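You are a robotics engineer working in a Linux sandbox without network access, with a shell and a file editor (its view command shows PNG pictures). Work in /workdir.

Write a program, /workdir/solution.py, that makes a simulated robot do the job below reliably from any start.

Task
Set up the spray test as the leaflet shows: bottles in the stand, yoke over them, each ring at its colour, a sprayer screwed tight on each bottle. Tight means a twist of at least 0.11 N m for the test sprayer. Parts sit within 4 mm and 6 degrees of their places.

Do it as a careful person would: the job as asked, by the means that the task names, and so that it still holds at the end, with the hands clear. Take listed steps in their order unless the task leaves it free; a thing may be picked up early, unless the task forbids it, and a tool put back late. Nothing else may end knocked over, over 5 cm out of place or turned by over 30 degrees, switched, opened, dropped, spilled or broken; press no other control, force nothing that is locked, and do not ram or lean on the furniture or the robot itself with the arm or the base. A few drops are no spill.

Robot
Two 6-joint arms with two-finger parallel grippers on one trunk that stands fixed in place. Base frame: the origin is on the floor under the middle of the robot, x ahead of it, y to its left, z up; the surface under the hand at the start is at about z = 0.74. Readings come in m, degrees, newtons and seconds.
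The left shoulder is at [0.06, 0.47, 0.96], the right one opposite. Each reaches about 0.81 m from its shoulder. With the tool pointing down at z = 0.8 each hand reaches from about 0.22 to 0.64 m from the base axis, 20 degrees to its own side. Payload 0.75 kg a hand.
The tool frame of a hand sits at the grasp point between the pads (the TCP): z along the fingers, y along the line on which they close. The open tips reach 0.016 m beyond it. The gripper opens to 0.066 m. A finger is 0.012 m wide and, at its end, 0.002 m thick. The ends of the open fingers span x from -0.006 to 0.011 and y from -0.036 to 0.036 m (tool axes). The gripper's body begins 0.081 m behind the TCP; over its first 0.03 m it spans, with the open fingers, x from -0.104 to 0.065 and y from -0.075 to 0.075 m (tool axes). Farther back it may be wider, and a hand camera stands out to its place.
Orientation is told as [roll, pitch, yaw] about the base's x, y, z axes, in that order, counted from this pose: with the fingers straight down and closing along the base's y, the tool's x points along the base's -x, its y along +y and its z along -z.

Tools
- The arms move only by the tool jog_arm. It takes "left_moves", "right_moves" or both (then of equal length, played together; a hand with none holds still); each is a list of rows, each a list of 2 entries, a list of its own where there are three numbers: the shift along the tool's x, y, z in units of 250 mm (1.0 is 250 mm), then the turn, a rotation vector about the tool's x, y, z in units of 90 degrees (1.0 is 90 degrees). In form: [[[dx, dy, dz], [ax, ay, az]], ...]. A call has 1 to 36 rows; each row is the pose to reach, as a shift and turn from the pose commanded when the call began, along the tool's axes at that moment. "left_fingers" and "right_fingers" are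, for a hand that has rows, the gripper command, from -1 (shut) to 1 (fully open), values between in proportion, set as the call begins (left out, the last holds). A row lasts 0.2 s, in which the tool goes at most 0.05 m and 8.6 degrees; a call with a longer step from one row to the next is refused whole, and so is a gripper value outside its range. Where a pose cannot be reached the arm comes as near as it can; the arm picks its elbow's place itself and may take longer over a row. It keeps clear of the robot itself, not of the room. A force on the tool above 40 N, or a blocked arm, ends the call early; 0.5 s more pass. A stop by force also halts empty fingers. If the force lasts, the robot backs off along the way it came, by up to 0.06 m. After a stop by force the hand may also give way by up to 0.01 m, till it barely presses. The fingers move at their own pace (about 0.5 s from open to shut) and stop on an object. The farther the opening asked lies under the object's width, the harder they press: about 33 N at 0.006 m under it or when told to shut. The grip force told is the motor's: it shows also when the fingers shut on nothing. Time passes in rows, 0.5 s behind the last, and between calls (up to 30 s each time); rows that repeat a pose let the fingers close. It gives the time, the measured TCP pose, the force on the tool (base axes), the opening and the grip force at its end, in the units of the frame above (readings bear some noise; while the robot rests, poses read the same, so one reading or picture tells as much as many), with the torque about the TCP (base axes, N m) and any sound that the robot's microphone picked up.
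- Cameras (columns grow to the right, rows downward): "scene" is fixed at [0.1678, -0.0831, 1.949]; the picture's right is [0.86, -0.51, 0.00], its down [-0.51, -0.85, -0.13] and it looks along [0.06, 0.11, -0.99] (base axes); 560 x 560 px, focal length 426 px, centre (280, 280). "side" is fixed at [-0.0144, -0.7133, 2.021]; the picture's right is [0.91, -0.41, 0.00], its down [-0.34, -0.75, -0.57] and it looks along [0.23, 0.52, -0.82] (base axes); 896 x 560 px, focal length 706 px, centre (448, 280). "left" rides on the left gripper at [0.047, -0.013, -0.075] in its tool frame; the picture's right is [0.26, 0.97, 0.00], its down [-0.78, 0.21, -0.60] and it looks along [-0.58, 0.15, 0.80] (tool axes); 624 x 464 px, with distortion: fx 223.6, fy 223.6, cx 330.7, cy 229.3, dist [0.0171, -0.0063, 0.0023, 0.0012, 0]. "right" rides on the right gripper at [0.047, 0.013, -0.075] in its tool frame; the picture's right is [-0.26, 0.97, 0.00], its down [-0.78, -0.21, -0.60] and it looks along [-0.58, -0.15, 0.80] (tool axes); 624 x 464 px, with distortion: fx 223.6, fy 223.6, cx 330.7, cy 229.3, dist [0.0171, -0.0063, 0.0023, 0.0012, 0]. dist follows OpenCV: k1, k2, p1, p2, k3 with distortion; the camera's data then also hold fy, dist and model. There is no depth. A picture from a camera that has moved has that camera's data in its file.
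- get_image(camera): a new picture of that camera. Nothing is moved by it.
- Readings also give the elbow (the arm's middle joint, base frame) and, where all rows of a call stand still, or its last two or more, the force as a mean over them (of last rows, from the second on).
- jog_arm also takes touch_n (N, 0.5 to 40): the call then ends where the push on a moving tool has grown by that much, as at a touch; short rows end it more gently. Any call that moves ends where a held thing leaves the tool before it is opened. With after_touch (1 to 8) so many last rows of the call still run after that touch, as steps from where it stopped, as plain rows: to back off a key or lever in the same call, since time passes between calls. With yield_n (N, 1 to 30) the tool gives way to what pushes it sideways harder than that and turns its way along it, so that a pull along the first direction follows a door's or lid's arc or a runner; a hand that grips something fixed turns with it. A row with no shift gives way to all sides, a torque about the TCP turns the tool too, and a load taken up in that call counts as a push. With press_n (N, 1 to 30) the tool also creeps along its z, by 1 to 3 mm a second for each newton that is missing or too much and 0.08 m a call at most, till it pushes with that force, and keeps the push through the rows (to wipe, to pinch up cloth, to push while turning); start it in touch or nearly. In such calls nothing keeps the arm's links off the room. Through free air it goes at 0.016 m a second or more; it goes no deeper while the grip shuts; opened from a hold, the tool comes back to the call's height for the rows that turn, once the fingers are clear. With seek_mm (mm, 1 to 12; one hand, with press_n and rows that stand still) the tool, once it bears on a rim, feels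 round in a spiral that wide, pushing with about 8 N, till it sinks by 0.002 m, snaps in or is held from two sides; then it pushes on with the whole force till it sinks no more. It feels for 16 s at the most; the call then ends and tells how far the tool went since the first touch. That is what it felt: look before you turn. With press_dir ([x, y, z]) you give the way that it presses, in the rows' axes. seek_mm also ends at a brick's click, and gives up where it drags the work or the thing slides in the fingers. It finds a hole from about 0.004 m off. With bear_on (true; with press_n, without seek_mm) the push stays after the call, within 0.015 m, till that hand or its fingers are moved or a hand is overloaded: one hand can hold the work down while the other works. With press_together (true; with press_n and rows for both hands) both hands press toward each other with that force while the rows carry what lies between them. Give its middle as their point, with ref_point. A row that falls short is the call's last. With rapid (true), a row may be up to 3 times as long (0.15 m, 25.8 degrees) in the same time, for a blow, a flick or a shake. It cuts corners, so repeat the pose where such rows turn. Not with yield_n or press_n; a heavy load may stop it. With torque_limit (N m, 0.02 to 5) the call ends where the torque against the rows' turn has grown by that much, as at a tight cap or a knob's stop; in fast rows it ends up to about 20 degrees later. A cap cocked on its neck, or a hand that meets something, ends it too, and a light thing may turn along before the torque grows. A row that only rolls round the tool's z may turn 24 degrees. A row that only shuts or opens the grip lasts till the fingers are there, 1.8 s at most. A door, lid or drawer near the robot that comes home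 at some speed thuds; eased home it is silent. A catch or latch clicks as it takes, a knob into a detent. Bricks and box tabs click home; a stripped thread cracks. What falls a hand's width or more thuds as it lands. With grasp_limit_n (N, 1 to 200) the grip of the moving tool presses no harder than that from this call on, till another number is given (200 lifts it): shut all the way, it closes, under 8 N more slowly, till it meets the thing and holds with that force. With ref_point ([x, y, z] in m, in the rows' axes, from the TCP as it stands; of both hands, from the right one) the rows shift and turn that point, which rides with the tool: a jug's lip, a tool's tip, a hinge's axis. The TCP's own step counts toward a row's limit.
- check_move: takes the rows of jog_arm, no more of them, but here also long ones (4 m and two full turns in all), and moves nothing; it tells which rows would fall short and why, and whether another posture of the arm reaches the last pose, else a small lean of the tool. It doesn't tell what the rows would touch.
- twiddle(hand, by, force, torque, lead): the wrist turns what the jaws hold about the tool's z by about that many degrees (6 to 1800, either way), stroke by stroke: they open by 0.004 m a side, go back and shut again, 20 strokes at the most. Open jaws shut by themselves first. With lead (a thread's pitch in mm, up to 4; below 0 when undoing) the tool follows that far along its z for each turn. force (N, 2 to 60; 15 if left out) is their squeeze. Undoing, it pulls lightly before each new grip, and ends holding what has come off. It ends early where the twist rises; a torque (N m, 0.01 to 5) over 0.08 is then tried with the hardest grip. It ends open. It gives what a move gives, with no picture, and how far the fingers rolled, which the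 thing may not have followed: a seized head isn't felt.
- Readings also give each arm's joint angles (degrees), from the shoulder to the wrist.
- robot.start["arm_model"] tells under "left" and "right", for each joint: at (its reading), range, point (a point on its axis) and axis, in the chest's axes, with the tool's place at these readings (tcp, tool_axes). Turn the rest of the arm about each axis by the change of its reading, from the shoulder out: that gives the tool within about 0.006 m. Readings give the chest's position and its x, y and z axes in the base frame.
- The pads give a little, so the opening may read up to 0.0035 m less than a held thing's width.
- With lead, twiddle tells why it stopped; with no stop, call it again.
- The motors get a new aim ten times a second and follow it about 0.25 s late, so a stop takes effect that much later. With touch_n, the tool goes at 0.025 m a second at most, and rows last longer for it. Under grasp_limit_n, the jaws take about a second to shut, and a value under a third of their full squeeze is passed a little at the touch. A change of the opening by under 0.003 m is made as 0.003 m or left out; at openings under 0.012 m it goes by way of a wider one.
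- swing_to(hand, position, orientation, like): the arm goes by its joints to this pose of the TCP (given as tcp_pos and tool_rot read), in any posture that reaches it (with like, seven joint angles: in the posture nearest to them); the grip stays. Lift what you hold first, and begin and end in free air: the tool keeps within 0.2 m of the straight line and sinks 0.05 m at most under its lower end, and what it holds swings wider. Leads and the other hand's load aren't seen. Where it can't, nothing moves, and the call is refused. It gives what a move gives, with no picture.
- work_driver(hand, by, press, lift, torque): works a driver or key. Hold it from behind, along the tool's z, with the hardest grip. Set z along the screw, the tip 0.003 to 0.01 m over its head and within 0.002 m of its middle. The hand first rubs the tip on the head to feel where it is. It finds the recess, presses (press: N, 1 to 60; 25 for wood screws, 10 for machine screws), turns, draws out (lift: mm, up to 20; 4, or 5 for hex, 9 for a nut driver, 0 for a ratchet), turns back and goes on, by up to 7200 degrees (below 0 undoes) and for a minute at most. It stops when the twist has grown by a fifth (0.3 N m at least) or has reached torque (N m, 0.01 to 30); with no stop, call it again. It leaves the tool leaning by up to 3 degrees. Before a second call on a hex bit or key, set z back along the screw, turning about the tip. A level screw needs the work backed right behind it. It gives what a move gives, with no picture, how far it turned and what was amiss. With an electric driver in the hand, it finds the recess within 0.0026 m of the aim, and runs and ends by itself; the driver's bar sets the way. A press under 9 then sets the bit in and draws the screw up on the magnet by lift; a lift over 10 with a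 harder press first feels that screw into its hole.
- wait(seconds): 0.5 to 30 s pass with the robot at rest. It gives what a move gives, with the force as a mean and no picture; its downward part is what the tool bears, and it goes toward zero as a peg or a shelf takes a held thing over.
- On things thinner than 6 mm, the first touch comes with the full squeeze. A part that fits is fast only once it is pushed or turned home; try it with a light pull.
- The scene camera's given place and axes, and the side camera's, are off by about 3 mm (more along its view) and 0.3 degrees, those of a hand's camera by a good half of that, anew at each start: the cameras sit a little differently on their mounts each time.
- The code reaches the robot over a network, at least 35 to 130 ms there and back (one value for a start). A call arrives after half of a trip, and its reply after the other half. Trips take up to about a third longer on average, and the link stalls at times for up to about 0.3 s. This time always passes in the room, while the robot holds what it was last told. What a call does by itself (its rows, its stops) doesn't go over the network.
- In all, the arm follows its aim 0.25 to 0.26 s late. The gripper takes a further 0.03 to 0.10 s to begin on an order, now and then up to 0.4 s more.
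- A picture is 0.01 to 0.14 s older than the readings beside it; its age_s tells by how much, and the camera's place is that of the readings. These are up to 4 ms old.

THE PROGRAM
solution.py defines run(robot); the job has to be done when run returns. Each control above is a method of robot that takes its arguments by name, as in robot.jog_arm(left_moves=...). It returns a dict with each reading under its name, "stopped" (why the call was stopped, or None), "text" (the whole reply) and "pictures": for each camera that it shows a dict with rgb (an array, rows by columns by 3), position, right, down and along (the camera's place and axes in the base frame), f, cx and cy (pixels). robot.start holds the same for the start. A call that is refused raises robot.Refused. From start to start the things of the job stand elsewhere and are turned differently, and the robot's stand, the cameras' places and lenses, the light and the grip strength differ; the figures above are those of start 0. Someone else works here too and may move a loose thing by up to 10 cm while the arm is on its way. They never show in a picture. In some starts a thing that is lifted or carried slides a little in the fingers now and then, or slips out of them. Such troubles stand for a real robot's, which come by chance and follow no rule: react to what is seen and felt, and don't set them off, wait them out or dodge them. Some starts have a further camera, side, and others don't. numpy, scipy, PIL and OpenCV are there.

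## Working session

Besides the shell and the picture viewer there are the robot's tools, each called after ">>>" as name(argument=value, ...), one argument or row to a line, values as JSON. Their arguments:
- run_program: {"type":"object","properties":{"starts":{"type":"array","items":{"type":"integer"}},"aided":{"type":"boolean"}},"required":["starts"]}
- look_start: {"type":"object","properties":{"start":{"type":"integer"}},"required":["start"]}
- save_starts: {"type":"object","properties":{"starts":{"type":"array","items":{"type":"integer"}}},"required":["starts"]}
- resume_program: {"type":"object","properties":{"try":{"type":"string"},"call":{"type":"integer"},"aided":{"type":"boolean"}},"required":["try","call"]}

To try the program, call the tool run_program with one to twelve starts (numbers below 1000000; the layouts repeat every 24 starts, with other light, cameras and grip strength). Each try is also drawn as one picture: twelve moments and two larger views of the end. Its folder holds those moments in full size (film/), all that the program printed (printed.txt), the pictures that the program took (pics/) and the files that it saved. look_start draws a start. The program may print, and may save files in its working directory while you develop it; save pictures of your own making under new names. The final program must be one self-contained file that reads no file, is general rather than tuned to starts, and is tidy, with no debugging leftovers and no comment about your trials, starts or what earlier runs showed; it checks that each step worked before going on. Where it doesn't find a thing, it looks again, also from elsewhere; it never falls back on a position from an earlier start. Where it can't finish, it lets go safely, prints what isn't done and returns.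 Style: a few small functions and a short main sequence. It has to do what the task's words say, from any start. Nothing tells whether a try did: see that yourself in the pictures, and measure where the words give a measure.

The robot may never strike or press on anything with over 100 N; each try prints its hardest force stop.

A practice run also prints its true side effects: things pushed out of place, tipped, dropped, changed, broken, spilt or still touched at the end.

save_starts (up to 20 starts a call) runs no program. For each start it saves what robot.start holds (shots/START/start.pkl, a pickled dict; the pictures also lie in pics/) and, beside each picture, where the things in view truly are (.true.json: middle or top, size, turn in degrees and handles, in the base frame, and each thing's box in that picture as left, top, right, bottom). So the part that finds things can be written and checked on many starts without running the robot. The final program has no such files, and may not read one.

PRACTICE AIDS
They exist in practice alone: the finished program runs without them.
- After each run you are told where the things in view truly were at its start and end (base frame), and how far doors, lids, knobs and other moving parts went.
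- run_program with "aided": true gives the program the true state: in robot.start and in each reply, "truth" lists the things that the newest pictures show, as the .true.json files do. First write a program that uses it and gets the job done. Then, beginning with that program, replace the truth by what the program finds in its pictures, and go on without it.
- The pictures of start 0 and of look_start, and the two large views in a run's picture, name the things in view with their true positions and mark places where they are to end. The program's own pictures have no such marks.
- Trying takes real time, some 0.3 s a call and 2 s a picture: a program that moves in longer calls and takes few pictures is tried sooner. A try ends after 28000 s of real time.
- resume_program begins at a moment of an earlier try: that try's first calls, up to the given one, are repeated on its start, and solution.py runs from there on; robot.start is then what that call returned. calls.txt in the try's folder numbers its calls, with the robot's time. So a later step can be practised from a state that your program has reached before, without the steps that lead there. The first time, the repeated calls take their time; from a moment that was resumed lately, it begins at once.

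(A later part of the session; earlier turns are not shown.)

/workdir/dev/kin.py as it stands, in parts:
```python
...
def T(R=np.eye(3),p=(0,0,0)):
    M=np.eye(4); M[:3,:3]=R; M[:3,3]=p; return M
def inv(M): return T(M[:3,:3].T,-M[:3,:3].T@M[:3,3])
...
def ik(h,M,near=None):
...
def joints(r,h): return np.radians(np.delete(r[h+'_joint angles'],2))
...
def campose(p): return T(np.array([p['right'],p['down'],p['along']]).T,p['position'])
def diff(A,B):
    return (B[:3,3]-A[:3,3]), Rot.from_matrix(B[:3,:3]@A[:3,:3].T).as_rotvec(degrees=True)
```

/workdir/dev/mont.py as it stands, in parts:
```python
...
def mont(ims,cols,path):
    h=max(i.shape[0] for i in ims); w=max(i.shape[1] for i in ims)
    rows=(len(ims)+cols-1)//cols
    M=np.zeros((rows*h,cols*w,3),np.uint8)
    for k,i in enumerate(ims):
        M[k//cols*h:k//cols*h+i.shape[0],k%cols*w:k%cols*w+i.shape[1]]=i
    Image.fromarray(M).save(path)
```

>>> run_program(
  starts=[9,33,57,81],
)

```text
start 9: the program ran to its end; ended at 291 s after 192 calls; force stops 0; side effects: none; picture: runs/006_start9/film.png
truly, at the start (base frame, m): neck yoke middle [0.445, 0.327, 0.76], turned -96.0 degrees; square test bottle middle [0.355, 0.538, 0.797], turned -4.0 degrees; blue lane ring middle [0.262, -0.277, 0.745], turned -71.0 degrees; square test bottle middle [0.257, 0.374, 0.797], turned 176.0 degrees; red lane ring middle [0.256, -0.108, 0.745], turned -117.0 degrees; square test bottle middle [0.298, 0.303, 0.797], turned -94.0 degrees; green lane ring middle [0.313, -0.422, 0.745], turned -84.0 degrees; square test bottle middle [0.261, 0.228, 0.797], turned 180.0 degrees; yellow lane ring middle [0.335, -0.247, 0.745], turned -62.0 degrees; test sprayer middle [0.413, -0.138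, 0.765], turned -161.0 degrees; test sprayer middle [0.512, -0.255, 0.754], turned 0.0 degrees; test sprayer middle [0.413, -0.303, 0.837], turned -90.0 degrees; test sprayer middle [0.43, -0.395, 0.771], turned 11.0 degrees
truly, at the end (base frame, m): neck yoke middle [0.445, 0.327, 0.76], turned -96.0 degrees; square test bottle middle [0.355, 0.538, 0.797], turned -4.0 degrees; blue lane ring middle [0.262, -0.277, 0.745], turned -71.0 degrees; square test bottle middle [0.257, 0.374, 0.797], turned 176.0 degrees; red lane ring middle [0.256, -0.108, 0.745], turned -117.0 degrees; square test bottle middle [0.298, 0.303, 0.797], turned -94.0 degrees; green lane ring middle [0.313, -0.422, 0.745], turned -84.0 degrees; square test bottle middle [0.261, 0.228, 0.797], turned 180.0 degrees; yellow lane ring middle [0.335, -0.247, 0.745], turned -62.0 degrees; test sprayer middle [0.413, -0.138, 0.765], turned -161.0 degrees; test sprayer middle [0.512, -0.255, 0.754], turned 0.0 degrees; test sprayer middle [0.413, -0.303, 0.837], turned -90.0 degrees; test sprayer middle [0.43, -0.395, 0.771], turned 11.0 degrees

start 33: the program ran to its end; ended at 281 s after 192 calls; force stops 0; side effects: none; picture: runs/006_start33/film.png
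truly, at the start (base frame, m): neck yoke middle [0.445, 0.327, 0.76], turned -96.0 degrees; square test bottle middle [0.355, 0.538, 0.797], turned -4.0 degrees; blue lane ring middle [0.262, -0.277, 0.745], turned -71.0 degrees; square test bottle middle [0.257, 0.374, 0.797], turned 176.0 degrees; red lane ring middle [0.256, -0.108, 0.745], turned -117.0 degrees; square test bottle middle [0.298, 0.303, 0.797], turned -94.0 degrees; green lane ring middle [0.313, -0.422, 0.745], turned -84.0 degrees; square test bottle middle [0.261, 0.228, 0.797], turned 180.0 degrees; yellow lane ring middle [0.335, -0.247, 0.745], turned -62.0 degrees; test sprayer middle [0.413, -0.138, 0.765], turned -161.0 degrees; test sprayer middle [0.512, -0.255, 0.754], turned 0.0 degrees; test sprayer middle [0.413, -0.303, 0.837], turned -90.0 degrees; test sprayer middle [0.43, -0.395, 0.771], turned 11.0 degrees
truly, at the end (base frame, m): neck yoke middle [0.445, 0.327, 0.76], turned -96.0 degrees; square test bottle middle [0.355, 0.538, 0.797], turned -4.0 degrees; blue lane ring middle [0.262, -0.277, 0.745], turned -71.0 degrees; square test bottle middle [0.257, 0.374, 0.797], turned 176.0 degrees; red lane ring middle [0.256, -0.108, 0.745], turned -117.0 degrees; square test bottle middle [0.298, 0.303, 0.797], turned -94.0 degrees; green lane ring middle [0.313, -0.422, 0.745], turned -84.0 degrees; square test bottle middle [0.261, 0.228, 0.797], turned 180.0 degrees; yellow lane ring middle [0.335, -0.247, 0.745], turned -62.0 degrees; test sprayer middle [0.413, -0.138, 0.765], turned -161.0 degrees; test sprayer middle [0.512, -0.255, 0.754], turned 0.0 degrees; test sprayer middle [0.413, -0.303, 0.837], turned -90.0 degrees; test sprayer middle [0.43, -0.395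, 0.771], turned 11.0 degrees

start 57: the program ran to its end; ended at 283 s after 192 calls; force stops 0; side effects: none; picture: runs/006_start57/film.png
truly, at the start (base frame, m): neck yoke middle [0.445, 0.327, 0.76], turned -96.0 degrees; square test bottle middle [0.355, 0.538, 0.797], turned -4.0 degrees; blue lane ring middle [0.262, -0.277, 0.745], turned -71.0 degrees; square test bottle middle [0.257, 0.374, 0.797], turned 176.0 degrees; red lane ring middle [0.256, -0.108, 0.745], turned -117.0 degrees; square test bottle middle [0.298, 0.303, 0.797], turned -94.0 degrees; green lane ring middle [0.313, -0.422, 0.745], turned -84.0 degrees; square test bottle middle [0.261, 0.228, 0.797], turned 180.0 degrees; yellow lane ring middle [0.335, -0.247, 0.745], turned -62.0 degrees; test sprayer middle [0.413, -0.138, 0.765], turned -161.0 degrees; test sprayer middle [0.512, -0.255, 0.754], turned 0.0 degrees; test sprayer middle [0.413, -0.303, 0.837], turned -90.0 degrees; test sprayer middle [0.43, -0.395, 0.771], turned 11.0 degrees; leaflet middle [0.668, 0.127, 0.873], turned -85.0 degrees
truly, at the end (base frame, m): neck yoke middle [0.445, 0.327, 0.76], turned -96.0 degrees; square test bottle middle [0.355, 0.538, 0.797], turned -4.0 degrees; blue lane ring middle [0.262, -0.277, 0.745], turned -71.0 degrees; square test bottle middle [0.257, 0.374, 0.797], turned 176.0 degrees; red lane ring middle [0.256, -0.108, 0.745], turned -117.0 degrees; square test bottle middle [0.298, 0.303, 0.797], turned -94.0 degrees; green lane ring middle [0.313, -0.422, 0.745], turned -84.0 degrees; square test bottle middle [0.261, 0.228, 0.797], turned 180.0 degrees; yellow lane ring middle [0.335, -0.247, 0.745], turned -62.0 degrees;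 test sprayer middle [0.413, -0.138, 0.765], turned -161.0 degrees; test sprayer middle [0.512, -0.255, 0.754], turned 0.0 degrees; test sprayer middle [0.413, -0.303, 0.837], turned -90.0 degrees; test sprayer middle [0.43, -0.395, 0.771], turned 11.0 degrees

start 81: the program ran to its end; ended at 298 s after 192 calls; force stops 0; side effects: none; picture: runs/006_start81/film.png
truly, at the start (base frame, m): neck yoke middle [0.445, 0.327, 0.76], turned -96.0 degrees; square test bottle middle [0.355, 0.538, 0.797], turned -4.0 degrees; blue lane ring middle [0.262, -0.277, 0.745], turned -71.0 degrees; square test bottle middle [0.257, 0.374, 0.797], turned 176.0 degrees; red lane ring middle [0.256, -0.108, 0.745], turned -117.0 degrees; square test bottle middle [0.298, 0.303, 0.797], turned -94.0 degrees; green lane ring middle [0.313, -0.422, 0.745], turned -84.0 degrees; square test bottle middle [0.261, 0.228, 0.797], turned 180.0 degrees; yellow lane ring middle [0.335, -0.247, 0.745], turned -62.0 degrees; test sprayer middle [0.413, -0.138, 0.765], turned -161.0 degrees; test sprayer middle [0.512, -0.255, 0.754], turned 0.0 degrees; test sprayer middle [0.413, -0.303, 0.837], turned -90.0 degrees; test sprayer middle [0.43, -0.395, 0.771], turned 11.0 degrees; leaflet middle [0.669, 0.127, 0.873], turned -85.0 degrees
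truly, at the end (base frame, m): neck yoke middle [0.445, 0.327, 0.76], turned -96.0 degrees; square test bottle middle [0.355, 0.538, 0.797], turned -4.0 degrees; blue lane ring middle [0.262, -0.277, 0.745], turned -71.0 degrees; square test bottle middle [0.257, 0.374, 0.797], turned 176.0 degrees; red lane ring middle [0.256, -0.108, 0.745], turned -117.0 degrees; square test bottle middle [0.298, 0.303, 0.797], turned -94.0 degrees; green lane ring middle [0.313, -0.422, 0.745], turned -84.0 degrees; square test bottle middle [0.261, 0.228, 0.797], turned 180.0 degrees; yellow lane ring middle [0.335, -0.247, 0.745], turned -62.0 degrees; test sprayer middle [0.413, -0.138, 0.765], turned -161.0 degrees; test sprayer middle [0.512, -0.255, 0.754], turned 0.0 degrees; test sprayer middle [0.413, -0.303, 0.837], turned -90.0 degrees; test sprayer middle [0.43, -0.395, 0.771], turned 11.0 degrees
```

```bash
cd /workdir; python3 - <<'E'
import sys,pickle; sys.path.insert(0,'dev')
from kin import *; from mont import *
import matplotlib
E
python3 - <<'E'
import sys,pickle; sys.path.insert(0,'/workdir/dev')
from kin import *; from mont import *
np.set_printoptions(precision=2,suppress=True,linewidth=170)
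for s in (9,33):
  L=pickle.load(open(f'/workdir/runs/006_start{s}/log.pkl','rb'))
  for h in ('left','right'):
    prev=None; rows=[]
    for e in L:
        if e['kind']=='jog' and e['h']==h:
            qm=joints(e['r'],h); qc=ik(h,e['C'],qm)
            if prev is not None: rows.append(np.r_[np.degrees(qc-prev),np.degrees(qm-qc),np.degrees(qc)])
            prev=qc
    rows=np.array(rows)
    for j in range(6):
        a=rows[rows[:,j]>3,6+j]; b=rows[rows[:,j]<-3,6+j]
        print(s,h,j,'up %.2f±%.2f  down %.2f±%.2f'%(a.mean(),a.std(),b.mean(),b.std()))
P=[e['p']['rgb'] for e in L if e['kind']=='pic' and e['c'] in('left','right')]
mont(P[0:6]+P[45:51],3,'/workdir/tmp/a.png')
E
```

```text
9 left 0 up -0.22±0.16  down 0.23±0.15
9 left 1 up 0.11±0.18  down 1.87±0.39
9 left 2 up -0.13±0.14  down 0.91±0.23
9 left 3 up -0.35±0.30  down 0.26±0.22
9 left 4 up -0.22±0.22  down 0.37±0.16
9 left 5 up -0.32±0.21  down 0.26±0.33
9 right 0 up -0.17±0.13  down 0.18±0.14
9 right 1 up 0.19±0.20  down 2.08±0.50
9 right 2 up -0.14±0.16  down 0.87±0.32
9 right 3 up -0.20±0.23  down 0.20±0.32
9 right 4 up -0.21±0.21  down 0.33±0.22
9 right 5 up -0.35±0.19  down 0.19±0.33
33 left 0 up -0.23±0.10  down 0.16±0.20
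33 left 1 up 0.21±0.18  down 1.81±0.42
33 left 2 up -0.06±0.22  down 0.78±0.33
33 left 3 up -0.28±0.30  down 0.23±0.34
33 left 4 up -0.13±0.27  down 0.35±0.19
33 left 5 up -0.24±0.24  down 0.11±0.39
33 right 0 up -0.20±0.15  down 0.09±0.13
33 right 1 up 0.13±0.25  down 2.08±0.57
33 right 2 up -0.07±0.29  down 0.92±0.31
33 right 3 up -0.22±0.25  down 0.29±0.29
33 right 4 up -0.24±0.18  down 0.27±0.28
33 right 5 up -0.36±0.23  down 0.19±0.25Traceback (most recent call last):
  File "<stdin>", line 3, in <module>
ModuleNotFoundError: No module named 'matplotlib'
```

View /workdir/tmp/a.png

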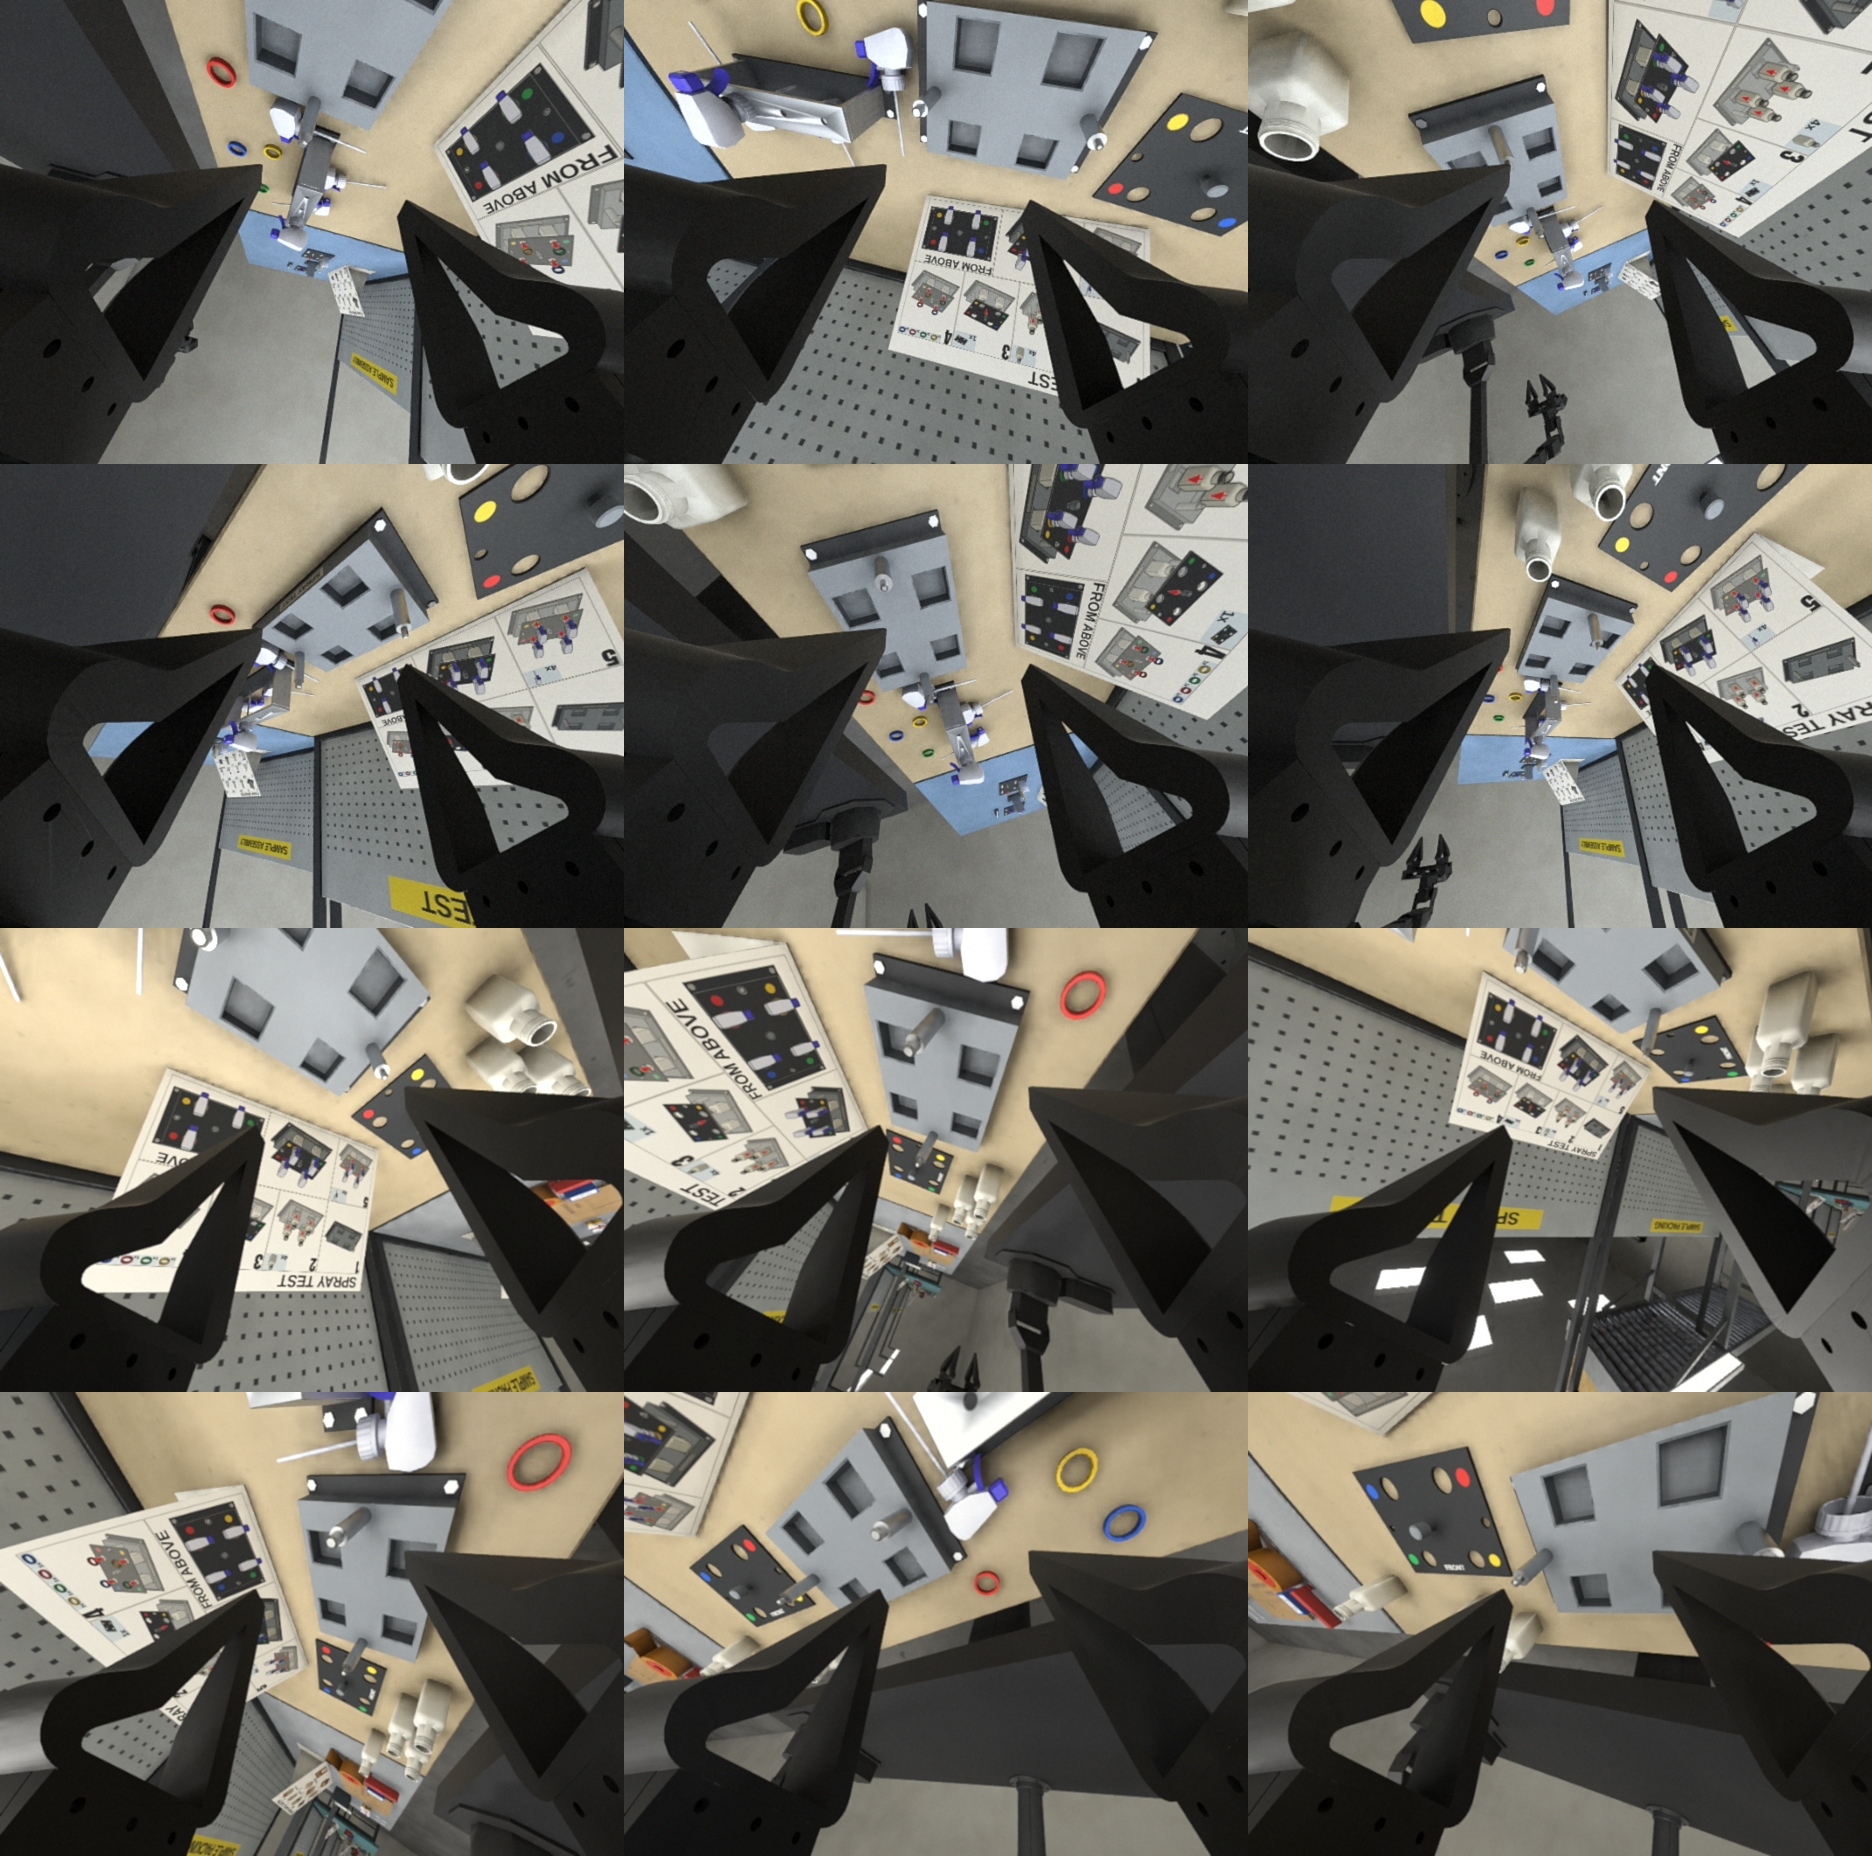

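```bash
cd /workdir; cat > dev/sfm.py <<'E'
import sys,pickle,cv2,numpy as np
from kin import *
import scipy.sparse as sp
from scipy.sparse.linalg import spsolve
def norm_pts(p,uv):
    K=np.array([[p['f'],0,p['cx']],[0,p['f'],p['cy']],[0,0,1]])
    return cv2.undistortPointsIter((uv+0.5).reshape(-1,1,2).astype(np.float64),K,np.array(p.get('dist',np.zeros(5)),float),None,None,(3,20,1e-9)).reshape(-1,2)
def skew(v):
    S=np.zeros(v.shape[:-1]+(3,3)); S[...,0,1]=-v[...,2];S[...,0,2]=v[...,1];S[...,1,0]=v[...,2];S[...,1,2]=-v[...,0];S[...,2,0]=-v[...,1];S[...,2,1]=v[...,0]; return S
def run(path):
    L=[e for e in pickle.load(open(path+'/log.pkl','rb')) if e['kind']=='pic']
    masks={}
    for h in('left','right'):
        G=[cv2.cvtColor(e['p']['rgb'],cv2.COLOR_RGB2GRAY) for e in L if e['c']==h]
        if G: masks[h]=cv2.erode((np.percentile(G,85,axis=0)>90).astype(np.uint8),np.ones((9,9)))
    sift=cv2.SIFT_create(contrastThreshold=0.02,enable_precise_upscale=True)
    F=[]
    for e in L:
        k,d=sift.detectAndCompute(cv2.cvtColor(e['p']['rgb'],cv2.COLOR_RGB2GRAY),masks.get(e['c']))
        keep=[i for i,a in enumerate(k) if a.size<9]
        d=d[keep]; d=np.sqrt(d/d.sum(1,keepdims=True))
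        F.append((norm_pts(e['p'],np.array([k[i].pt for i in keep])),d))
    P0=[campose(e['p']) for e in L]
    for M in P0: M[:3,:3]=Rot.from_matrix(M[:3,:3]).as_matrix()
    off=np.cumsum([0]+[len(f[0]) for f in F]); par=np.arange(off[-1])
    def find(a):
        while par[a]!=a: par[a]=par[par[a]]; a=par[a]
        return a
    members={}
    pairs=[]
    for i in range(len(L)):
        for j in range(i):
            S=F[i][1]@F[j][1].T; a=S.argmax(1); top=S.max(1); S2=S.copy(); S2[np.arange(len(a)),a]=0
            ok=(2-2*top<0.55*(2-2*S2.max(1)))&(S.argmax(0)[a]==np.arange(len(a)))
            ii=np.nonzero(ok)[0]; jj=a[ii]
            if len(ii)<15: continue
            x=F[i][0][ii]; y=F[j][0][jj]
            d1=np.c_[x,np.ones(len(x))]@P0[i][:3,:3].T; d2=np.c_[y,np.ones(len(y))]@P0[j][:3,:3].T
            d1/=np.linalg.norm(d1,axis=1)[:,None]; d2/=np.linalg.norm(d2,axis=1)[:,None]
            b=P0[i][:3,3]-P0[j][:3,3]; n=np.cross(d1,b/np.linalg.norm(b)); g=np.abs((n*d2).sum(1))<0.25
            ii,jj,x,y=ii[g],jj[g],x[g],y[g]
            if len(ii)<15: continue
            E,m=cv2.findEssentialMat(x,y,np.eye(3),cv2.RANSAC,0.999,0.8/223)
            if m is None or m.sum()<14: continue
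            m=m.ravel()>0; pairs.append((m.sum(),i,j,ii[m],jj[m]))
    for _,i,j,ii,jj in sorted(pairs,key=lambda t:-t[0]):
        for a,b in zip(ii+off[i],jj+off[j]):
            ra,rb=find(a),find(b)
            if ra==rb: continue
            ma=members.get(ra,{i}); mb=members.get(rb,{j})
            if ma&mb: continue
            par[rb]=ra; members[ra]=ma|mb; members.pop(rb,None)
    roots=np.array([find(a) for a in range(off[-1])]); cam=np.repeat(np.arange(len(L)),np.diff(off)); xy=np.vstack([f[0] for f in F])
    cnt=np.bincount(roots,minlength=len(roots)); ok=cnt[roots]>=4
    cam,xy=cam[ok],xy[ok]; _,pt=np.unique(roots[ok],return_inverse=True)
    f=np.array([e['p']['f'] for e in L]); P=np.array(P0); P0=np.array(P0)
    def tri(P):
        d=np.einsum('nij,nj->ni',P[cam,:3,:3],np.c_[xy,np.ones(len(xy))]); d/=np.linalg.norm(d,axis=1)[:,None]
        A=np.eye(3)-d[:,:,None]*d[:,None,:]; H=np.zeros((pt.max()+1,3,3)); g=np.zeros((pt.max()+1,3))
        np.add.at(H,pt,A); np.add.at(g,pt,np.einsum('nij,nj->ni',A,P[cam,:3,3]))
        return np.linalg.solve(H+1e-9*np.eye(3),g[...,None])[...,0]
    X=tri(P); nc=len(P); npt=len(X)
    sig=np.array([[0.003]*3+[0.005]*3 if e['c'] in('scene','side') else [0.05]*3+[0.2]*3 for e in L])
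    for it,sc in enumerate([20]*4+[10]*3+[5]*3+[2]*4+[1]*4+[0.6]*8):
        if it in(4,7,10): X=tri(P)
        R=P[cam,:3,:3]; v=X[pt]-P[cam,:3,3]; c=np.einsum('nji,nj->ni',R,v); z=np.maximum(c[:,2],0.02)
        r=(c[:,:2]/z[:,None]-xy)*f[cam,None]; e=np.linalg.norm(r,axis=1)
        w=1/(1+(e/sc)**2)**(1 if sc>2 else 2)*(c[:,2]>0.05)*(c[:,2]<3); w=np.sqrt(w)/0.4
        Jp=np.zeros((len(z),2,3)); Jp[:,0,0]=Jp[:,1,1]=1/z; Jp[:,:,2]=-c[:,:2]/z[:,None]**2
        Jx=Jp@R.transpose(0,2,1)*(f[cam]*w)[:,None,None]; Jc=np.concatenate([-Jx,Jx@skew(v)],2); r=r*w[:,None]
        n=len(z); rows=np.arange(2*n).reshape(n,2,1)
        A=sp.csr_matrix((Jc.ravel(),(np.broadcast_to(rows,Jc.shape).ravel(),np.broadcast_to(cam[:,None,None]*6+np.arange(6),Jc.shape).ravel())),shape=(2*n,6*nc))
        B=sp.csr_matrix((Jx.ravel(),(np.broadcast_to(rows,Jx.shape).ravel(),np.broadcast_to(pt[:,None,None]*3+np.arange(3),Jx.shape).ravel())),shape=(2*n,3*npt))
        H=np.zeros((npt,3,3)); np.add.at(H,pt,Jx.transpose(0,2,1)@Jx); Hi=sp.block_diag(list(np.linalg.inv(H+np.eye(3)*100)),format='csr')
        pr=np.array([np.r_[P[i,:3,3]-P0[i,:3,3],Rot.from_matrix(P[i,:3,:3]@P0[i,:3,:3].T).as_rotvec()] for i in range(nc)])
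        W=A.T@B; gx=B.T@r.ravel()
        S=(A.T@A-W@Hi@W.T).toarray()+np.diag(1/sig.ravel()**2)
        dc=-np.linalg.solve(S,A.T@r.ravel()+(pr/sig**2).ravel()-W@(Hi@gx)); dx=-Hi@(gx+W.T@dc)
        X+=dx.reshape(-1,3); dc=dc.reshape(-1,6); P[:,:3,3]+=dc[:,:3]; P[:,:3,:3]=Rot.from_rotvec(dc[:,3:]).as_matrix()@P[:,:3,:3]
    inl=np.bincount(cam[e<1.2],minlength=nc)
    print(path,npt,len(e),'median',np.median(e),'inl',inl)
    pickle.dump(dict(P=P,X=X,inl=inl),open(path+'/sfm.pkl','wb'))
if __name__=='__main__': run(sys.argv[1])
E
cd dev; export OMP_NUM_THREADS=1 OPENBLAS_NUM_THREADS=1; time ( (python3 sfm.py ../runs/006_start9; python3 sfm.py ../runs/006_start33) & (python3 sfm.py ../runs/006_start57; python3 sfm.py ../runs/006_start81); wait )
```

```text
../runs/006_start57 2609 29763 median 0.31531732014032127 inl [155   0 219 279 367 266 365 320 429  18 241 301  17  18 313 436 215 378
 416 287 342 203  58 367 429 385 220 209 376 401   2 245 264 285 285 232
 279 420 351 405 325 193  87 302 314 214 277 271 363 272 311  32   7 328
 217 211 271 227 314 111 248 313 341 228 223 316 148 176 320 351 197   0
 172 205 302 331 258 179 356 102 268 309 214 302 307 276 242 302 296 322
 181 127]
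../runs/006_start9 2895 34098 median 0.30861034307690455 inl [177   0 234 281 395 270 370 311 437  22 270 325  26  13 314 482 254 383
 451 286 345 194  60 371 496 386 245 208 418 413   6 241 264 294 325 234
 283 479 392 411 334 190  95 305 309 213 285 375 453 311 403  46  12 417
 282 320 359 256 389 141 336 413 415 252 304 395 204 265 379 445 287   3
 228 263 369 445 320 225 424 141 313 386 264 421 395 406 287 414 369 402
 225 146]
../runs/006_start81 2756 31686 median 0.33398977097598487 inl [163 156 213 243 311 217 342 270 374  29 253 252  19  16 276 432 226 308
 426 248 309 198  55 307 439 347 217 196 350 371   8 231 228 262 268 189
 269 407 370 388 278 152  92 258 263 188 231 349 454 279 360  32  11 378
 269 271 364 242 376 111 335 404 431 224 263 361 180 227 372 356 270   4
 218 268 267 424 292 230 391 126 331 359 252 378 363 351 265 345 345 351
 197 137]
../runs/006_start33 2873 33438 median 0.3189619429991677 inl [  0 162 204 242 358 240 348 305 414  43 223 267  21  16 311 431 227 319
 420 263 333 191  79 357 452 366 219 240 378 383   6 233 271 286 288 236
 280 425 347 358 302 163  89 296 297 213 285 358 438 309 397  50  12 405
 295 297 389 285 382 141 349 433 438 254 314 387 223 242 400 427 273   3
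 227 244 321 455 317 255 433 151 338 369 273 399 397 350 262 392 388 382
 237 158]
real	3m4.764s
user	5m47.299s
sys	0m6.978s
```

```bash
cd /workdir/dev; cat > errm.py <<'E'
import sys,pickle
from kin import *
from scipy.optimize import least_squares
np.set_printoptions(precision=2,suppress=True,linewidth=170)
def ortho(M): M=M.copy(); M[:3,:3]=Rot.from_matrix(M[:3,:3]).as_matrix(); return M
CAM={'right':ortho(np.array([[-0.2560,-0.7753,-0.5774,0.0472],[0.9667,-0.2053,-0.1529,0.0124],[0,-0.5973,0.8020,-0.0757],[0,0,0,1]])),
     'left':ortho(np.array([[0.2560,-0.7753,-0.5774,0.0472],[0.9667,0.2053,0.1529,-0.0124],[0,-0.5973,0.8020,-0.0757],[0,0,0,1]]))}
def load(s):
    path=f'../runs/006_start{s}'
    Lg=pickle.load(open(path+'/log.pkl','rb')); S=pickle.load(open(path+'/sfm.pkl','rb'))
    out=[];k=0;hist={'left':[],'right':[]}
    for e in Lg:
        if e['kind']!='pic': hist[e['h']].append(joints(e['r'],e['h'])); continue
        h=e['c']
        if h in hist and S['inl'][k]>120:
            M=campose(e['p']); M=ortho(M)@inv(CAM[h]); q=ik(h,M,joints(e['r'],h))
            if q is None: q=joints(e['r'],h)
            out.append(dict(h=h,q=q,M=M,P=S['P'][k],dq=hist[h][-1]-hist[h][-2],e=e,qc=ik(h,e['C'][h],q)))
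        k+=1
    return out
if __name__=='__main__':
  for s in (9,33,57,81):
    D=load(s)
    for h in('left','right'):
        E=np.array([np.r_[diff(d['M'],d['P']@inv(CAM[h]))[0]*1000,diff(d['M'],d['P']@inv(CAM[h]))[1]] for d in D if d['h']==h])
        Et=np.array([np.r_[diff(np.eye(4),inv(d['M'])@d['P']@inv(CAM[h]))[0]*1000,diff(np.eye(4),inv(d['M'])@d['P']@inv(CAM[h]))[1]] for d in D if d['h']==h])
        Q=[ik(h,d['P']@inv(CAM[h]),d['q']) for d in D if d['h']==h]
        Q=np.degrees([a-d['q'] for a,d in zip(Q,[d for d in D if d['h']==h]) if a is not None])
        print(s,h,'base',E.mean(0),E.std(0),'\n     tool',Et.mean(0),Et.std(0),'\n     joints',Q.mean(0),Q.std(0))
E
python3 errm.py
```

```text
9 left base [ -7.33 -17.32  20.05   0.55  -2.44  -1.65] [2.61 3.16 3.23 0.8  0.28 0.73] 
     tool [-14.42  -9.3  -14.16  -0.95  -0.79   2.21] [12.78 10.1   4.74  1.13  1.46  0.65] 
     joints [ 3.39  0.17 -4.09 -3.44  2.06  2.52] [1.43 1.16 1.39 2.48 1.25 3.77]
9 right base [-3.12 -4.98 18.3  -2.38 -0.98  2.17] [3.54 3.45 2.04 0.24 0.51 0.47] 
     tool [ -0.34  -0.74 -17.81   0.67   1.24  -2.72] [5.31 6.82 2.3  1.07 1.08 0.45] 
     joints [ 0.58 -0.91 -2.61 -1.98  4.56 -1.25] [0.43 0.8  0.97 1.4  1.22 2.23]
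33 left base [-13.05   4.09  10.38   0.46  -2.4   -1.85] [1.74 2.25 2.13 0.77 0.26 0.73] 
     tool [  4.55  -5.83 -13.68  -0.85  -0.91   2.37] [5.8  4.35 3.6  1.09 1.35 0.61] 
     joints [ 1.85 -3.4   2.46 -2.5  -0.42  0.51] [0.57 0.55 1.31 0.74 1.13 0.79]
33 right base [-6.58 10.71  6.3  -2.44 -0.84  2.25] [2.82 2.04 1.78 0.26 0.53 0.46] 
     tool [-5.98  7.33 -3.18  0.57  1.29 -2.77] [7.63 6.55 3.46 1.13 1.06 0.44] 
     joints [ 2.15  1.98 -4.57 -2.23  3.92  0.18] [0.81 1.14 1.94 1.22 1.37 2.06]
57 left base [-11.21  -7.11  22.1    0.6   -2.7   -1.64] [2.33 2.08 2.31 0.8  0.28 0.71] 
     tool [ -6.97  -8.46 -20.18  -1.09  -0.88   2.29] [9.93 6.5  3.43 1.18 1.56 0.69] 
     joints [ 2.98 -1.96 -1.74 -3.48  1.93  2.09] [0.8  1.08 1.12 2.03 1.07 2.83]
57 right base [-5.2   1.69 18.28 -2.41 -1.41  2.22] [3.41 2.65 1.83 0.24 0.5  0.47] 
     tool [ -3.46   3.51 -16.37   1.09   1.17  -2.9 ] [6.09 6.82 3.21 1.03 1.02 0.48] 
     joints [ 1.47  0.01 -3.92 -2.55  4.89 -0.45] [0.45 0.94 1.3  1.39 0.8  2.24]
81 left base [-0.9  -9.69  5.58  0.77 -2.46 -1.58] [2.04 2.5  2.76 0.83 0.28 0.7 ] 
     tool [-8.1  -3.84 -2.53 -1.05 -0.63  2.2 ] [5.38 4.73 2.4  1.12 1.52 0.69] 
     joints [ 1.91  0.4  -1.49 -3.   -0.38  1.01] [0.78 0.55 0.64 1.3  0.59 1.85]
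81 right base [ 3.96 -0.59  3.91 -2.38 -1.11  2.25] [2.5  1.81 1.87 0.27 0.54 0.51] 
     tool [-2.56 -3.38 -2.54  0.75  1.38 -2.82] [2.91 3.08 1.36 1.01 0.95 0.47] 
     joints [ 0.12  1.18 -2.84 -1.79  2.94 -1.93] [0.53 0.73 1.29 0.6  0.89 1.11]
```

```bash
cd /workdir/dev; cat > errm2.py <<'E'
from errm import *
def grav(q):
    a=q[1]+A1; f=q[1]+q[2]-np.pi/2
    Rf=ry(f)@rx(q[3])@ry(q[4]); u=Rf[:,0]
    ax4=ry(f)[:,0]; ax5=(ry(f)@rx(q[3]))[:,1]; g=np.array([0,0,-1.])
    return np.sin(a),np.cos(f),u[0],np.cross(u,g)@ax4,np.cross(u,g)@ax5
def feats(d,mode):
    q=d['q']; s,c,u,t4,t5=grav(q); F=[np.eye(6)]
    if 'g' in mode:
        G=np.zeros((6,7)); G[1,0]=s;G[1,1]=c;G[1,2]=u;G[2,3]=c;G[2,4]=u;G[3,5]=t4;G[4,6]=t5; F.append(G)
    if 'b' in mode: F.append(np.diag(np.clip(np.degrees(d['dq'])/2,-1,1)))
    if 's' in mode:
        G=np.zeros((6,2)); G[3,0]=np.tanh(t4*20); G[4,1]=np.tanh(t5*20); F.append(G)
    if 'l' in mode: F.append(np.diag(q))
    if 'e' in mode: F.append(np.diag(np.sin(q))); F.append(np.diag(np.cos(q)))
    return np.hstack(F)
def fit(D,mode,show=True):
    F=[feats(d,mode) for d in D]; n=F[0].shape[1]; m=n+12
    def res(x):
        G=Rot.from_rotvec(x[3:6]).as_matrix(); out=[]
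        for d,f in zip(D,F):
            y=x[7:7+m] if d['h']=='left' else x[7+m:]
            M=fk(d['h'],d['q']+f@y[:n])@T(Rot.from_rotvec(y[n+3:n+6]).as_matrix(),y[n:n+3])
            c=SH*[1,-1 if d['h']=='left' else 1,1]; B=Rot.from_rotvec(y[n+9:n+12]).as_matrix()
            M=T(B,c-B@c+y[n+6:n+9])@M
            P=T(G@d['P'][:3,:3],G@(d['P'][:3,3]-[.4,0,1])*(1+x[6])+[.4,0,1]+x[:3])@inv(CAM[d['h']])
            a,b=diff(M,P); out.append(np.r_[a*1000,b*5])
        pr=np.r_[np.ones(n)*3,np.ones(3)*300,np.ones(3)*(3 if 'm' in mode else 200),np.ones(3)*(30 if 'B' in mode else 1e4),np.ones(3)*(10 if 'B' in mode else 1e4)]
        return np.r_[np.ravel(out),x[7:7+m]*pr,x[7+m:]*pr,x[3:6]*50]
    r=least_squares(res,np.zeros(7+2*m),loss='soft_l1',f_scale=1,max_nfev=12)
    E=r.fun[:6*len(D)].reshape(-1,6)/[1,1,1,5,5,5]
    print(mode,'rms',E.std(0),'gauge',r.x[:3]*1000,np.degrees(r.x[3:6]),r.x[6].round(3))
    if show:
        for y in (r.x[7:7+m],r.x[7+m:]): print('   ',np.degrees(y[:n]),'mount',y[n:n+3]*1000,np.degrees(y[n+3:n+6]),'base',y[n+6:n+9]*1000,np.degrees(y[n+9:]))
    return r,E
if __name__=='__main__':
    D=load(int(sys.argv[1]))
    for mode in sys.argv[2:]: fit(D,mode)
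E
export OMP_NUM_THREADS=1 OPENBLAS_NUM_THREADS=1; python3 errm2.py 81 o g gb > /tmp/o1 & python3 errm2.py 81 gbs gbm gbmB gbl; wait; cat /tmp/o1
```

```text
gbs rms [1.26 1.18 1.54 0.44 0.3  0.42] gauge [-0.87  1.27 -8.23] [ 0.25  0.71 -0.41] 0.005
    [ 0.82  0.08 -0.08 -1.03 -0.36 -0.52  0.09  0.09 -0.04 -0.08 -0.05  0.04 -0.07  0.04  0.04 -0.08 -0.07 -0.04  0.03  0.26 -0.22] mount [-3.37 -0.78  1.51] [-0.32 -0.    0.51] base [-0.58 -0.13  0.04] [ 0.    0.   -0.01]
    [ 0.34  0.19  0.06 -0.98  0.48 -0.75  0.01  0.18  0.08  0.06  0.01 -0.03  0.09 -0.09 -0.07 -0.06  0.01 -0.   -0.04 -0.05  0.35] mount [-3.35 -1.91  0.66] [ 0.11  0.41 -0.73] base [ 0.8   0.46 -0.04] [ 0.08  0.   -0.  ]
gbm rms [1.38 1.28 1.56 0.48 0.33 0.42] gauge [-0.85  1.28 -7.83] [ 0.28  0.69 -0.41] 0.005
    [ 0.82  0.08 -0.11 -1.05 -0.43 -0.52  0.1   0.09 -0.05 -0.11 -0.07  0.08 -0.1   0.05  0.04 -0.08 -0.16 -0.01  0.03] mount [-3.29 -0.76  1.61] [-0.33 -0.    0.52] base [-0.52 -0.11  0.29] [ 0.    0.   -0.01]
    [ 0.34  0.2   0.11 -0.97  0.57 -0.73  0.    0.19  0.09  0.11  0.03 -0.06  0.12 -0.11 -0.09 -0.08  0.04 -0.02 -0.02] mount [-3.44 -1.84  0.49] [ 0.1   0.44 -0.73] base [0.65 0.26 0.69] [ 0.07  0.   -0.  ]
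gbmB rms [1.15 1.12 2.74 0.37 0.25 0.45] gauge [-1.58  1.67 -3.94] [ 0.14  0.52 -0.22] 0.003
    [ 0.33 -0.04 -0.14 -0.99 -0.36 -0.43  0.03 -0.03 -0.06 -0.14 -0.07  0.06 -0.09  0.04  0.02 -0.11 -0.16 -0.    0.02] mount [-3.3   0.4  -0.68] [-0.17 -0.01  0.43] base [-2.64 -2.26 -1.31] [ 0.35 -0.38 -0.33]
    [ 0.32  0.16  0.25 -0.9   0.53 -0.66  0.01  0.15  0.03  0.25  0.05 -0.05  0.12 -0.09  0.   -0.08  0.02  0.01 -0.01] mount [-2.19 -1.32  2.2 ] [ 0.09  0.31 -0.66] base [4.22 0.59 5.25] [-0.3  -0.22  0.32]
gbl rms [1.39 1.09 1.47 0.47 0.27 0.35] gauge [-2.05 -0.03 -8.  ] [ 0.22  0.73 -0.45] 0.005
    [ 0.57  0.04 -0.01 -1.05 -0.26 -0.45  0.06  0.05 -0.04 -0.01 -0.04  0.04 -0.07  0.01  0.02 -0.09 -0.11  0.    0.04  0.57  0.06 -0.05 -0.07 -0.27  0.02] mount [-3.45 -0.52  2.12] [-0.33  0.02  0.44] base [-0.19 -0.22  0.33] [ 0.  0. -0.]
    [ 0.26  0.15  0.06 -0.99  0.44 -0.71  0.02  0.15  0.07  0.07  0.03 -0.04  0.1  -0.09 -0.06 -0.06  0.01 -0.06 -0.04  0.11 -0.02  0.05  0.1   0.41  0.02] mount [-3.16 -1.83  0.07] [ 0.14  0.36 -0.69] base [ 0.41  0.12 -0.32] [ 0.1  0.  -0. ]
o rms [0.82 0.72 0.99 0.45 0.17 0.24] gauge [ 0.5  -0.75 -6.91] [-0.02  0.49 -0.56] 0.008
    [ 1.22  0.34 -0.2  -1.6  -1.05 -0.4 ] mount [-2.59 -0.43  2.  ] [-0.25  0.09  0.38] base [-0.1  -0.08  1.39] [0.   0.   0.15]
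    [ 0.13  0.31  0.11 -1.33  0.89 -0.74] mount [-2.55 -1.52  3.68] [-0.07  0.3  -0.71] base [-0.2  -0.03  2.56] [ 0.36  0.   -0.  ]
g rms [0.94 0.89 1.32 0.41 0.24 0.29] gauge [ -0.11  -1.17 -10.76] [ 0.3   0.7  -0.51] 0.008
    [ 1.05  0.23 -0.12 -1.48 -0.84 -0.48  0.26  0.24 -0.04 -0.12 -0.06  0.2  -0.18] mount [-2.8  -0.77  2.6 ] [-0.37  0.06  0.46] base [-0.19 -0.06  0.39] [ 0.    0.   -0.07]
    [ 0.18  0.2   0.08 -1.32  0.94 -0.77 -0.17  0.18  0.08  0.09 -0.01 -0.06  0.2 ] mount [-2.83 -1.52  0.84] [-0.04  0.49 -0.75] base [0.42 0.02 0.32] [-0.24  0.   -0.  ]
gb rms [1.38 1.28 1.56 0.48 0.33 0.42] gauge [-0.86  1.28 -7.86] [ 0.28  0.69 -0.41] 0.005
    [ 0.82  0.08 -0.11 -1.05 -0.43 -0.53  0.1   0.09 -0.05 -0.11 -0.07  0.08 -0.1   0.05  0.04 -0.08 -0.16 -0.01  0.03] mount [-3.29 -0.75  1.59] [-0.32 -0.    0.51] base [-0.52 -0.11  0.25] [ 0.    0.   -0.01]
    [ 0.34  0.2   0.11 -0.98  0.57 -0.74  0.    0.2   0.09  0.11  0.03 -0.06  0.12 -0.11 -0.09 -0.08  0.04 -0.02 -0.02] mount [-3.44 -1.84  0.49] [ 0.1   0.43 -0.72] base [0.65 0.26 0.7 ] [ 0.07  0.   -0.  ]
```

```bash
cd /workdir/dev; python3 - <<'E'
import re
s=open('errm2.py').read()
s=s.replace("r=least_squares(res,np.zeros(7+2*m),loss='soft_l1',f_scale=1,max_nfev=12)","""class r: pass
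    x=np.zeros(7+2*m)
    for it in range(7):
        f=res(x)
        if it<2: J=np.array([(res(x+1e-6*e)-f)/1e-6 for e in np.eye(len(x))]).T
        w=np.ones(len(f)); w[:6*len(D)]=1/np.sqrt(1+(f[:6*len(D)]/(1.5 if it>1 else 100))**2)
        x-=np.linalg.lstsq(J*w[:,None],f*w,rcond=None)[0]
    r.x=x; r.fun=res(x)""")
open('errm2.py','w').write(s)
E
export OMP_NUM_THREADS=1 OPENBLAS_NUM_THREADS=1; python3 errm2.py 81 o g gb gs > /tmp/o1 & python3 errm2.py 81 gbs gbsm gbsmB gbsl; wait; cat /tmp/o1
```

```text
gbs rms [0.37 0.33 0.45 0.06 0.07 0.04] gauge [ 1.75 -2.01 -9.97] [-0.15  0.11 -0.53] 0.012
    [ 1.37  0.4   0.05 -2.27 -1.83 -0.29  0.   -0.09 -0.19  0.03  0.35  0.22 -0.07 -0.01 -0.   -0.01 -0.02 -0.01 -0.    0.02  0.02] mount [-2.21  0.01  3.41] [-0.01  0.17  0.  ] base [-0.   -0.03  0.  ] [ 0.  0. -0.]
    [ 0.    0.13  0.13 -1.76  1.18 -1.6  -0.04  0.42 -0.28 -0.38  0.65  0.04 -0.35 -0.   -0.02  0.02 -0.01  0.02 -0.02  0.01  0.03] mount [-2.33 -1.    1.46] [ 0.02  0.22 -0.  ] base [ 0.    0.03 -0.  ] [-0. -0. -0.]
gbsm rms [0.37 0.32 0.45 0.06 0.07 0.04] gauge [ 1.75 -2.   -9.94] [-0.14  0.11 -0.53] 0.012
    [ 1.37  0.39  0.06 -2.27 -1.83 -0.09  0.   -0.08 -0.18  0.01  0.34  0.21 -0.07 -0.01 -0.   -0.01 -0.02 -0.01 -0.    0.02  0.02] mount [-2.2   0.01  3.39] [-0.01  0.18  0.21] base [-0.   -0.03  0.  ] [ 0.  0. -0.]
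    [ 0.    0.12  0.13 -1.76  1.18 -0.77 -0.04  0.43 -0.28 -0.38  0.65  0.03 -0.35 -0.   -0.02  0.02 -0.01  0.02 -0.02  0.01  0.03] mount [-2.34 -0.97  1.46] [ 0.02  0.23 -0.83] base [ 0.    0.03 -0.  ] [-0. -0. -0.]
gbsmB rms [0.23 0.22 0.36 0.04 0.05 0.04] gauge [ 1.28  0.73 -7.58] [-0.05 -0.01 -0.08] 0.01
    [ 0.73 -0.36  0.51 -2.33 -1.8  -0.17  0.02 -0.02  0.05 -0.19 -0.15 -0.1   0.02 -0.01 -0.01 -0.03 -0.01 -0.03 -0.01  0.01  0.02] mount [-2.    0.27  1.86] [-0.03  0.12  0.24] base [-4.11 -2.17  0.84] [ 0.43  0.29 -0.07]
    [ 0.37  0.09  0.25 -1.72  1.15 -0.76  0.04  0.08 -0.05 -0.03  0.13  0.03  0.02  0.   -0.03 -0.02 -0.   -0.01 -0.02  0.02 -0.02] mount [-2.26 -1.13  0.44] [ 0.01  0.21 -0.88] base [ 4.11  2.17 -0.84] [ 0.11 -0.18  0.03]
gbsl rms [0.28 0.27 0.42 0.05 0.07 0.05] gauge [ 2.33 -2.33 -9.36] [-0.15  0.07 -0.55] 0.016
    [ 1.37  0.41 -1.04 -2.28 -2.19 -0.35 -0.3  -0.03 -0.03  0.32  0.07  0.16  0.2  -0.01 -0.02 -0.04 -0.01 -0.02 -0.01  0.04  0.02 -0.03  0.63  0.43  0.01  0.34  0.01] mount [-1.82  0.05  2.62] [-0.    0.17  0.  ] base [-0.   -0.02  0.01] [-0.  0. -0.]
    [-0.25  0.41 -1.72 -1.77  1.14 -1.63  0.29 -0.1  -0.25  0.81  0.49  0.14 -0.11 -0.01 -0.03 -0.02 -0.01  0.   -0.02 -0.   -0.05  0.21  0.12  0.43  0.    0.18 -0.01] mount [-2.08 -1.04  1.33] [ 0.03  0.21 -0.  ] base [ 0.    0.02 -0.01] [-0. -0. -0.]
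o rms [0.44 0.36 0.52 0.06 0.09 0.04] gauge [ 1.28 -2.51 -8.79] [-0.16  0.09 -0.54] 0.012
    [ 1.44  0.26  0.13 -2.29 -1.83 -0.23] mount [-2.29 -0.17  2.59] [-0.01  0.21  0.  ] base [-0.   -0.05  0.  ] [ 0.  0. -0.]
    [ 0.02  0.31  0.08 -1.78  1.12 -1.57] mount [-2.35 -1.06  0.44] [ 0.04  0.23 -0.  ] base [ 0.    0.05 -0.  ] [-0. -0.  0.]
g rms [0.38 0.33 0.48 0.06 0.07 0.04] gauge [ 1.76 -2.18 -9.94] [-0.15  0.1  -0.53] 0.012
    [ 1.38  0.41 -0.05 -2.27 -1.81 -0.29  0.02 -0.09 -0.21  0.07  0.42  0.32 -0.05] mount [-2.23 -0.    3.54] [-0.01  0.17  0.  ] base [-0.   -0.04  0.  ] [ 0.  0. -0.]
    [-0.01  0.05  0.17 -1.77  1.17 -1.6  -0.09  0.47 -0.2  -0.35  0.54  0.1  -0.26] mount [-2.33 -1.03  1.36] [ 0.02  0.22 -0.  ] base [ 0.    0.04 -0.  ] [-0. -0. -0.]
gb rms [0.37 0.33 0.45 0.06 0.07 0.04] gauge [ 1.74 -2.05 -9.98] [-0.15  0.11 -0.53] 0.012
    [ 1.37  0.42  0.01 -2.27 -1.83 -0.29  0.   -0.1  -0.19  0.06  0.36  0.26 -0.04 -0.01 -0.   -0.01 -0.03 -0.01 -0.  ] mount [-2.22  0.01  3.44] [-0.01  0.17  0.  ] base [-0.   -0.03  0.  ] [ 0.  0. -0.]
    [ 0.    0.12  0.17 -1.77  1.18 -1.59 -0.04  0.42 -0.26 -0.39  0.6   0.08 -0.26 -0.   -0.02  0.01 -0.01  0.02 -0.02] mount [-2.33 -1.01  1.44] [ 0.02  0.22 -0.  ] base [ 0.    0.03 -0.  ] [-0. -0. -0.]
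gs rms [0.38 0.33 0.48 0.06 0.07 0.04] gauge [ 1.76 -2.17 -9.93] [-0.15  0.1  -0.53] 0.012
    [ 1.38  0.39 -0.02 -2.27 -1.81 -0.29  0.02 -0.08 -0.21  0.04  0.41  0.24 -0.08  0.03  0.02] mount [-2.23 -0.    3.52] [-0.01  0.17  0.  ] base [-0.   -0.04  0.  ] [ 0.  0. -0.]
    [-0.01  0.05  0.18 -1.77  1.17 -1.6  -0.09  0.47 -0.2  -0.36  0.55  0.05 -0.28  0.01  0.01] mount [-2.33 -1.03  1.36] [ 0.02  0.22 -0.  ] base [ 0.    0.04 -0.  ] [-0. -0. -0.]
```

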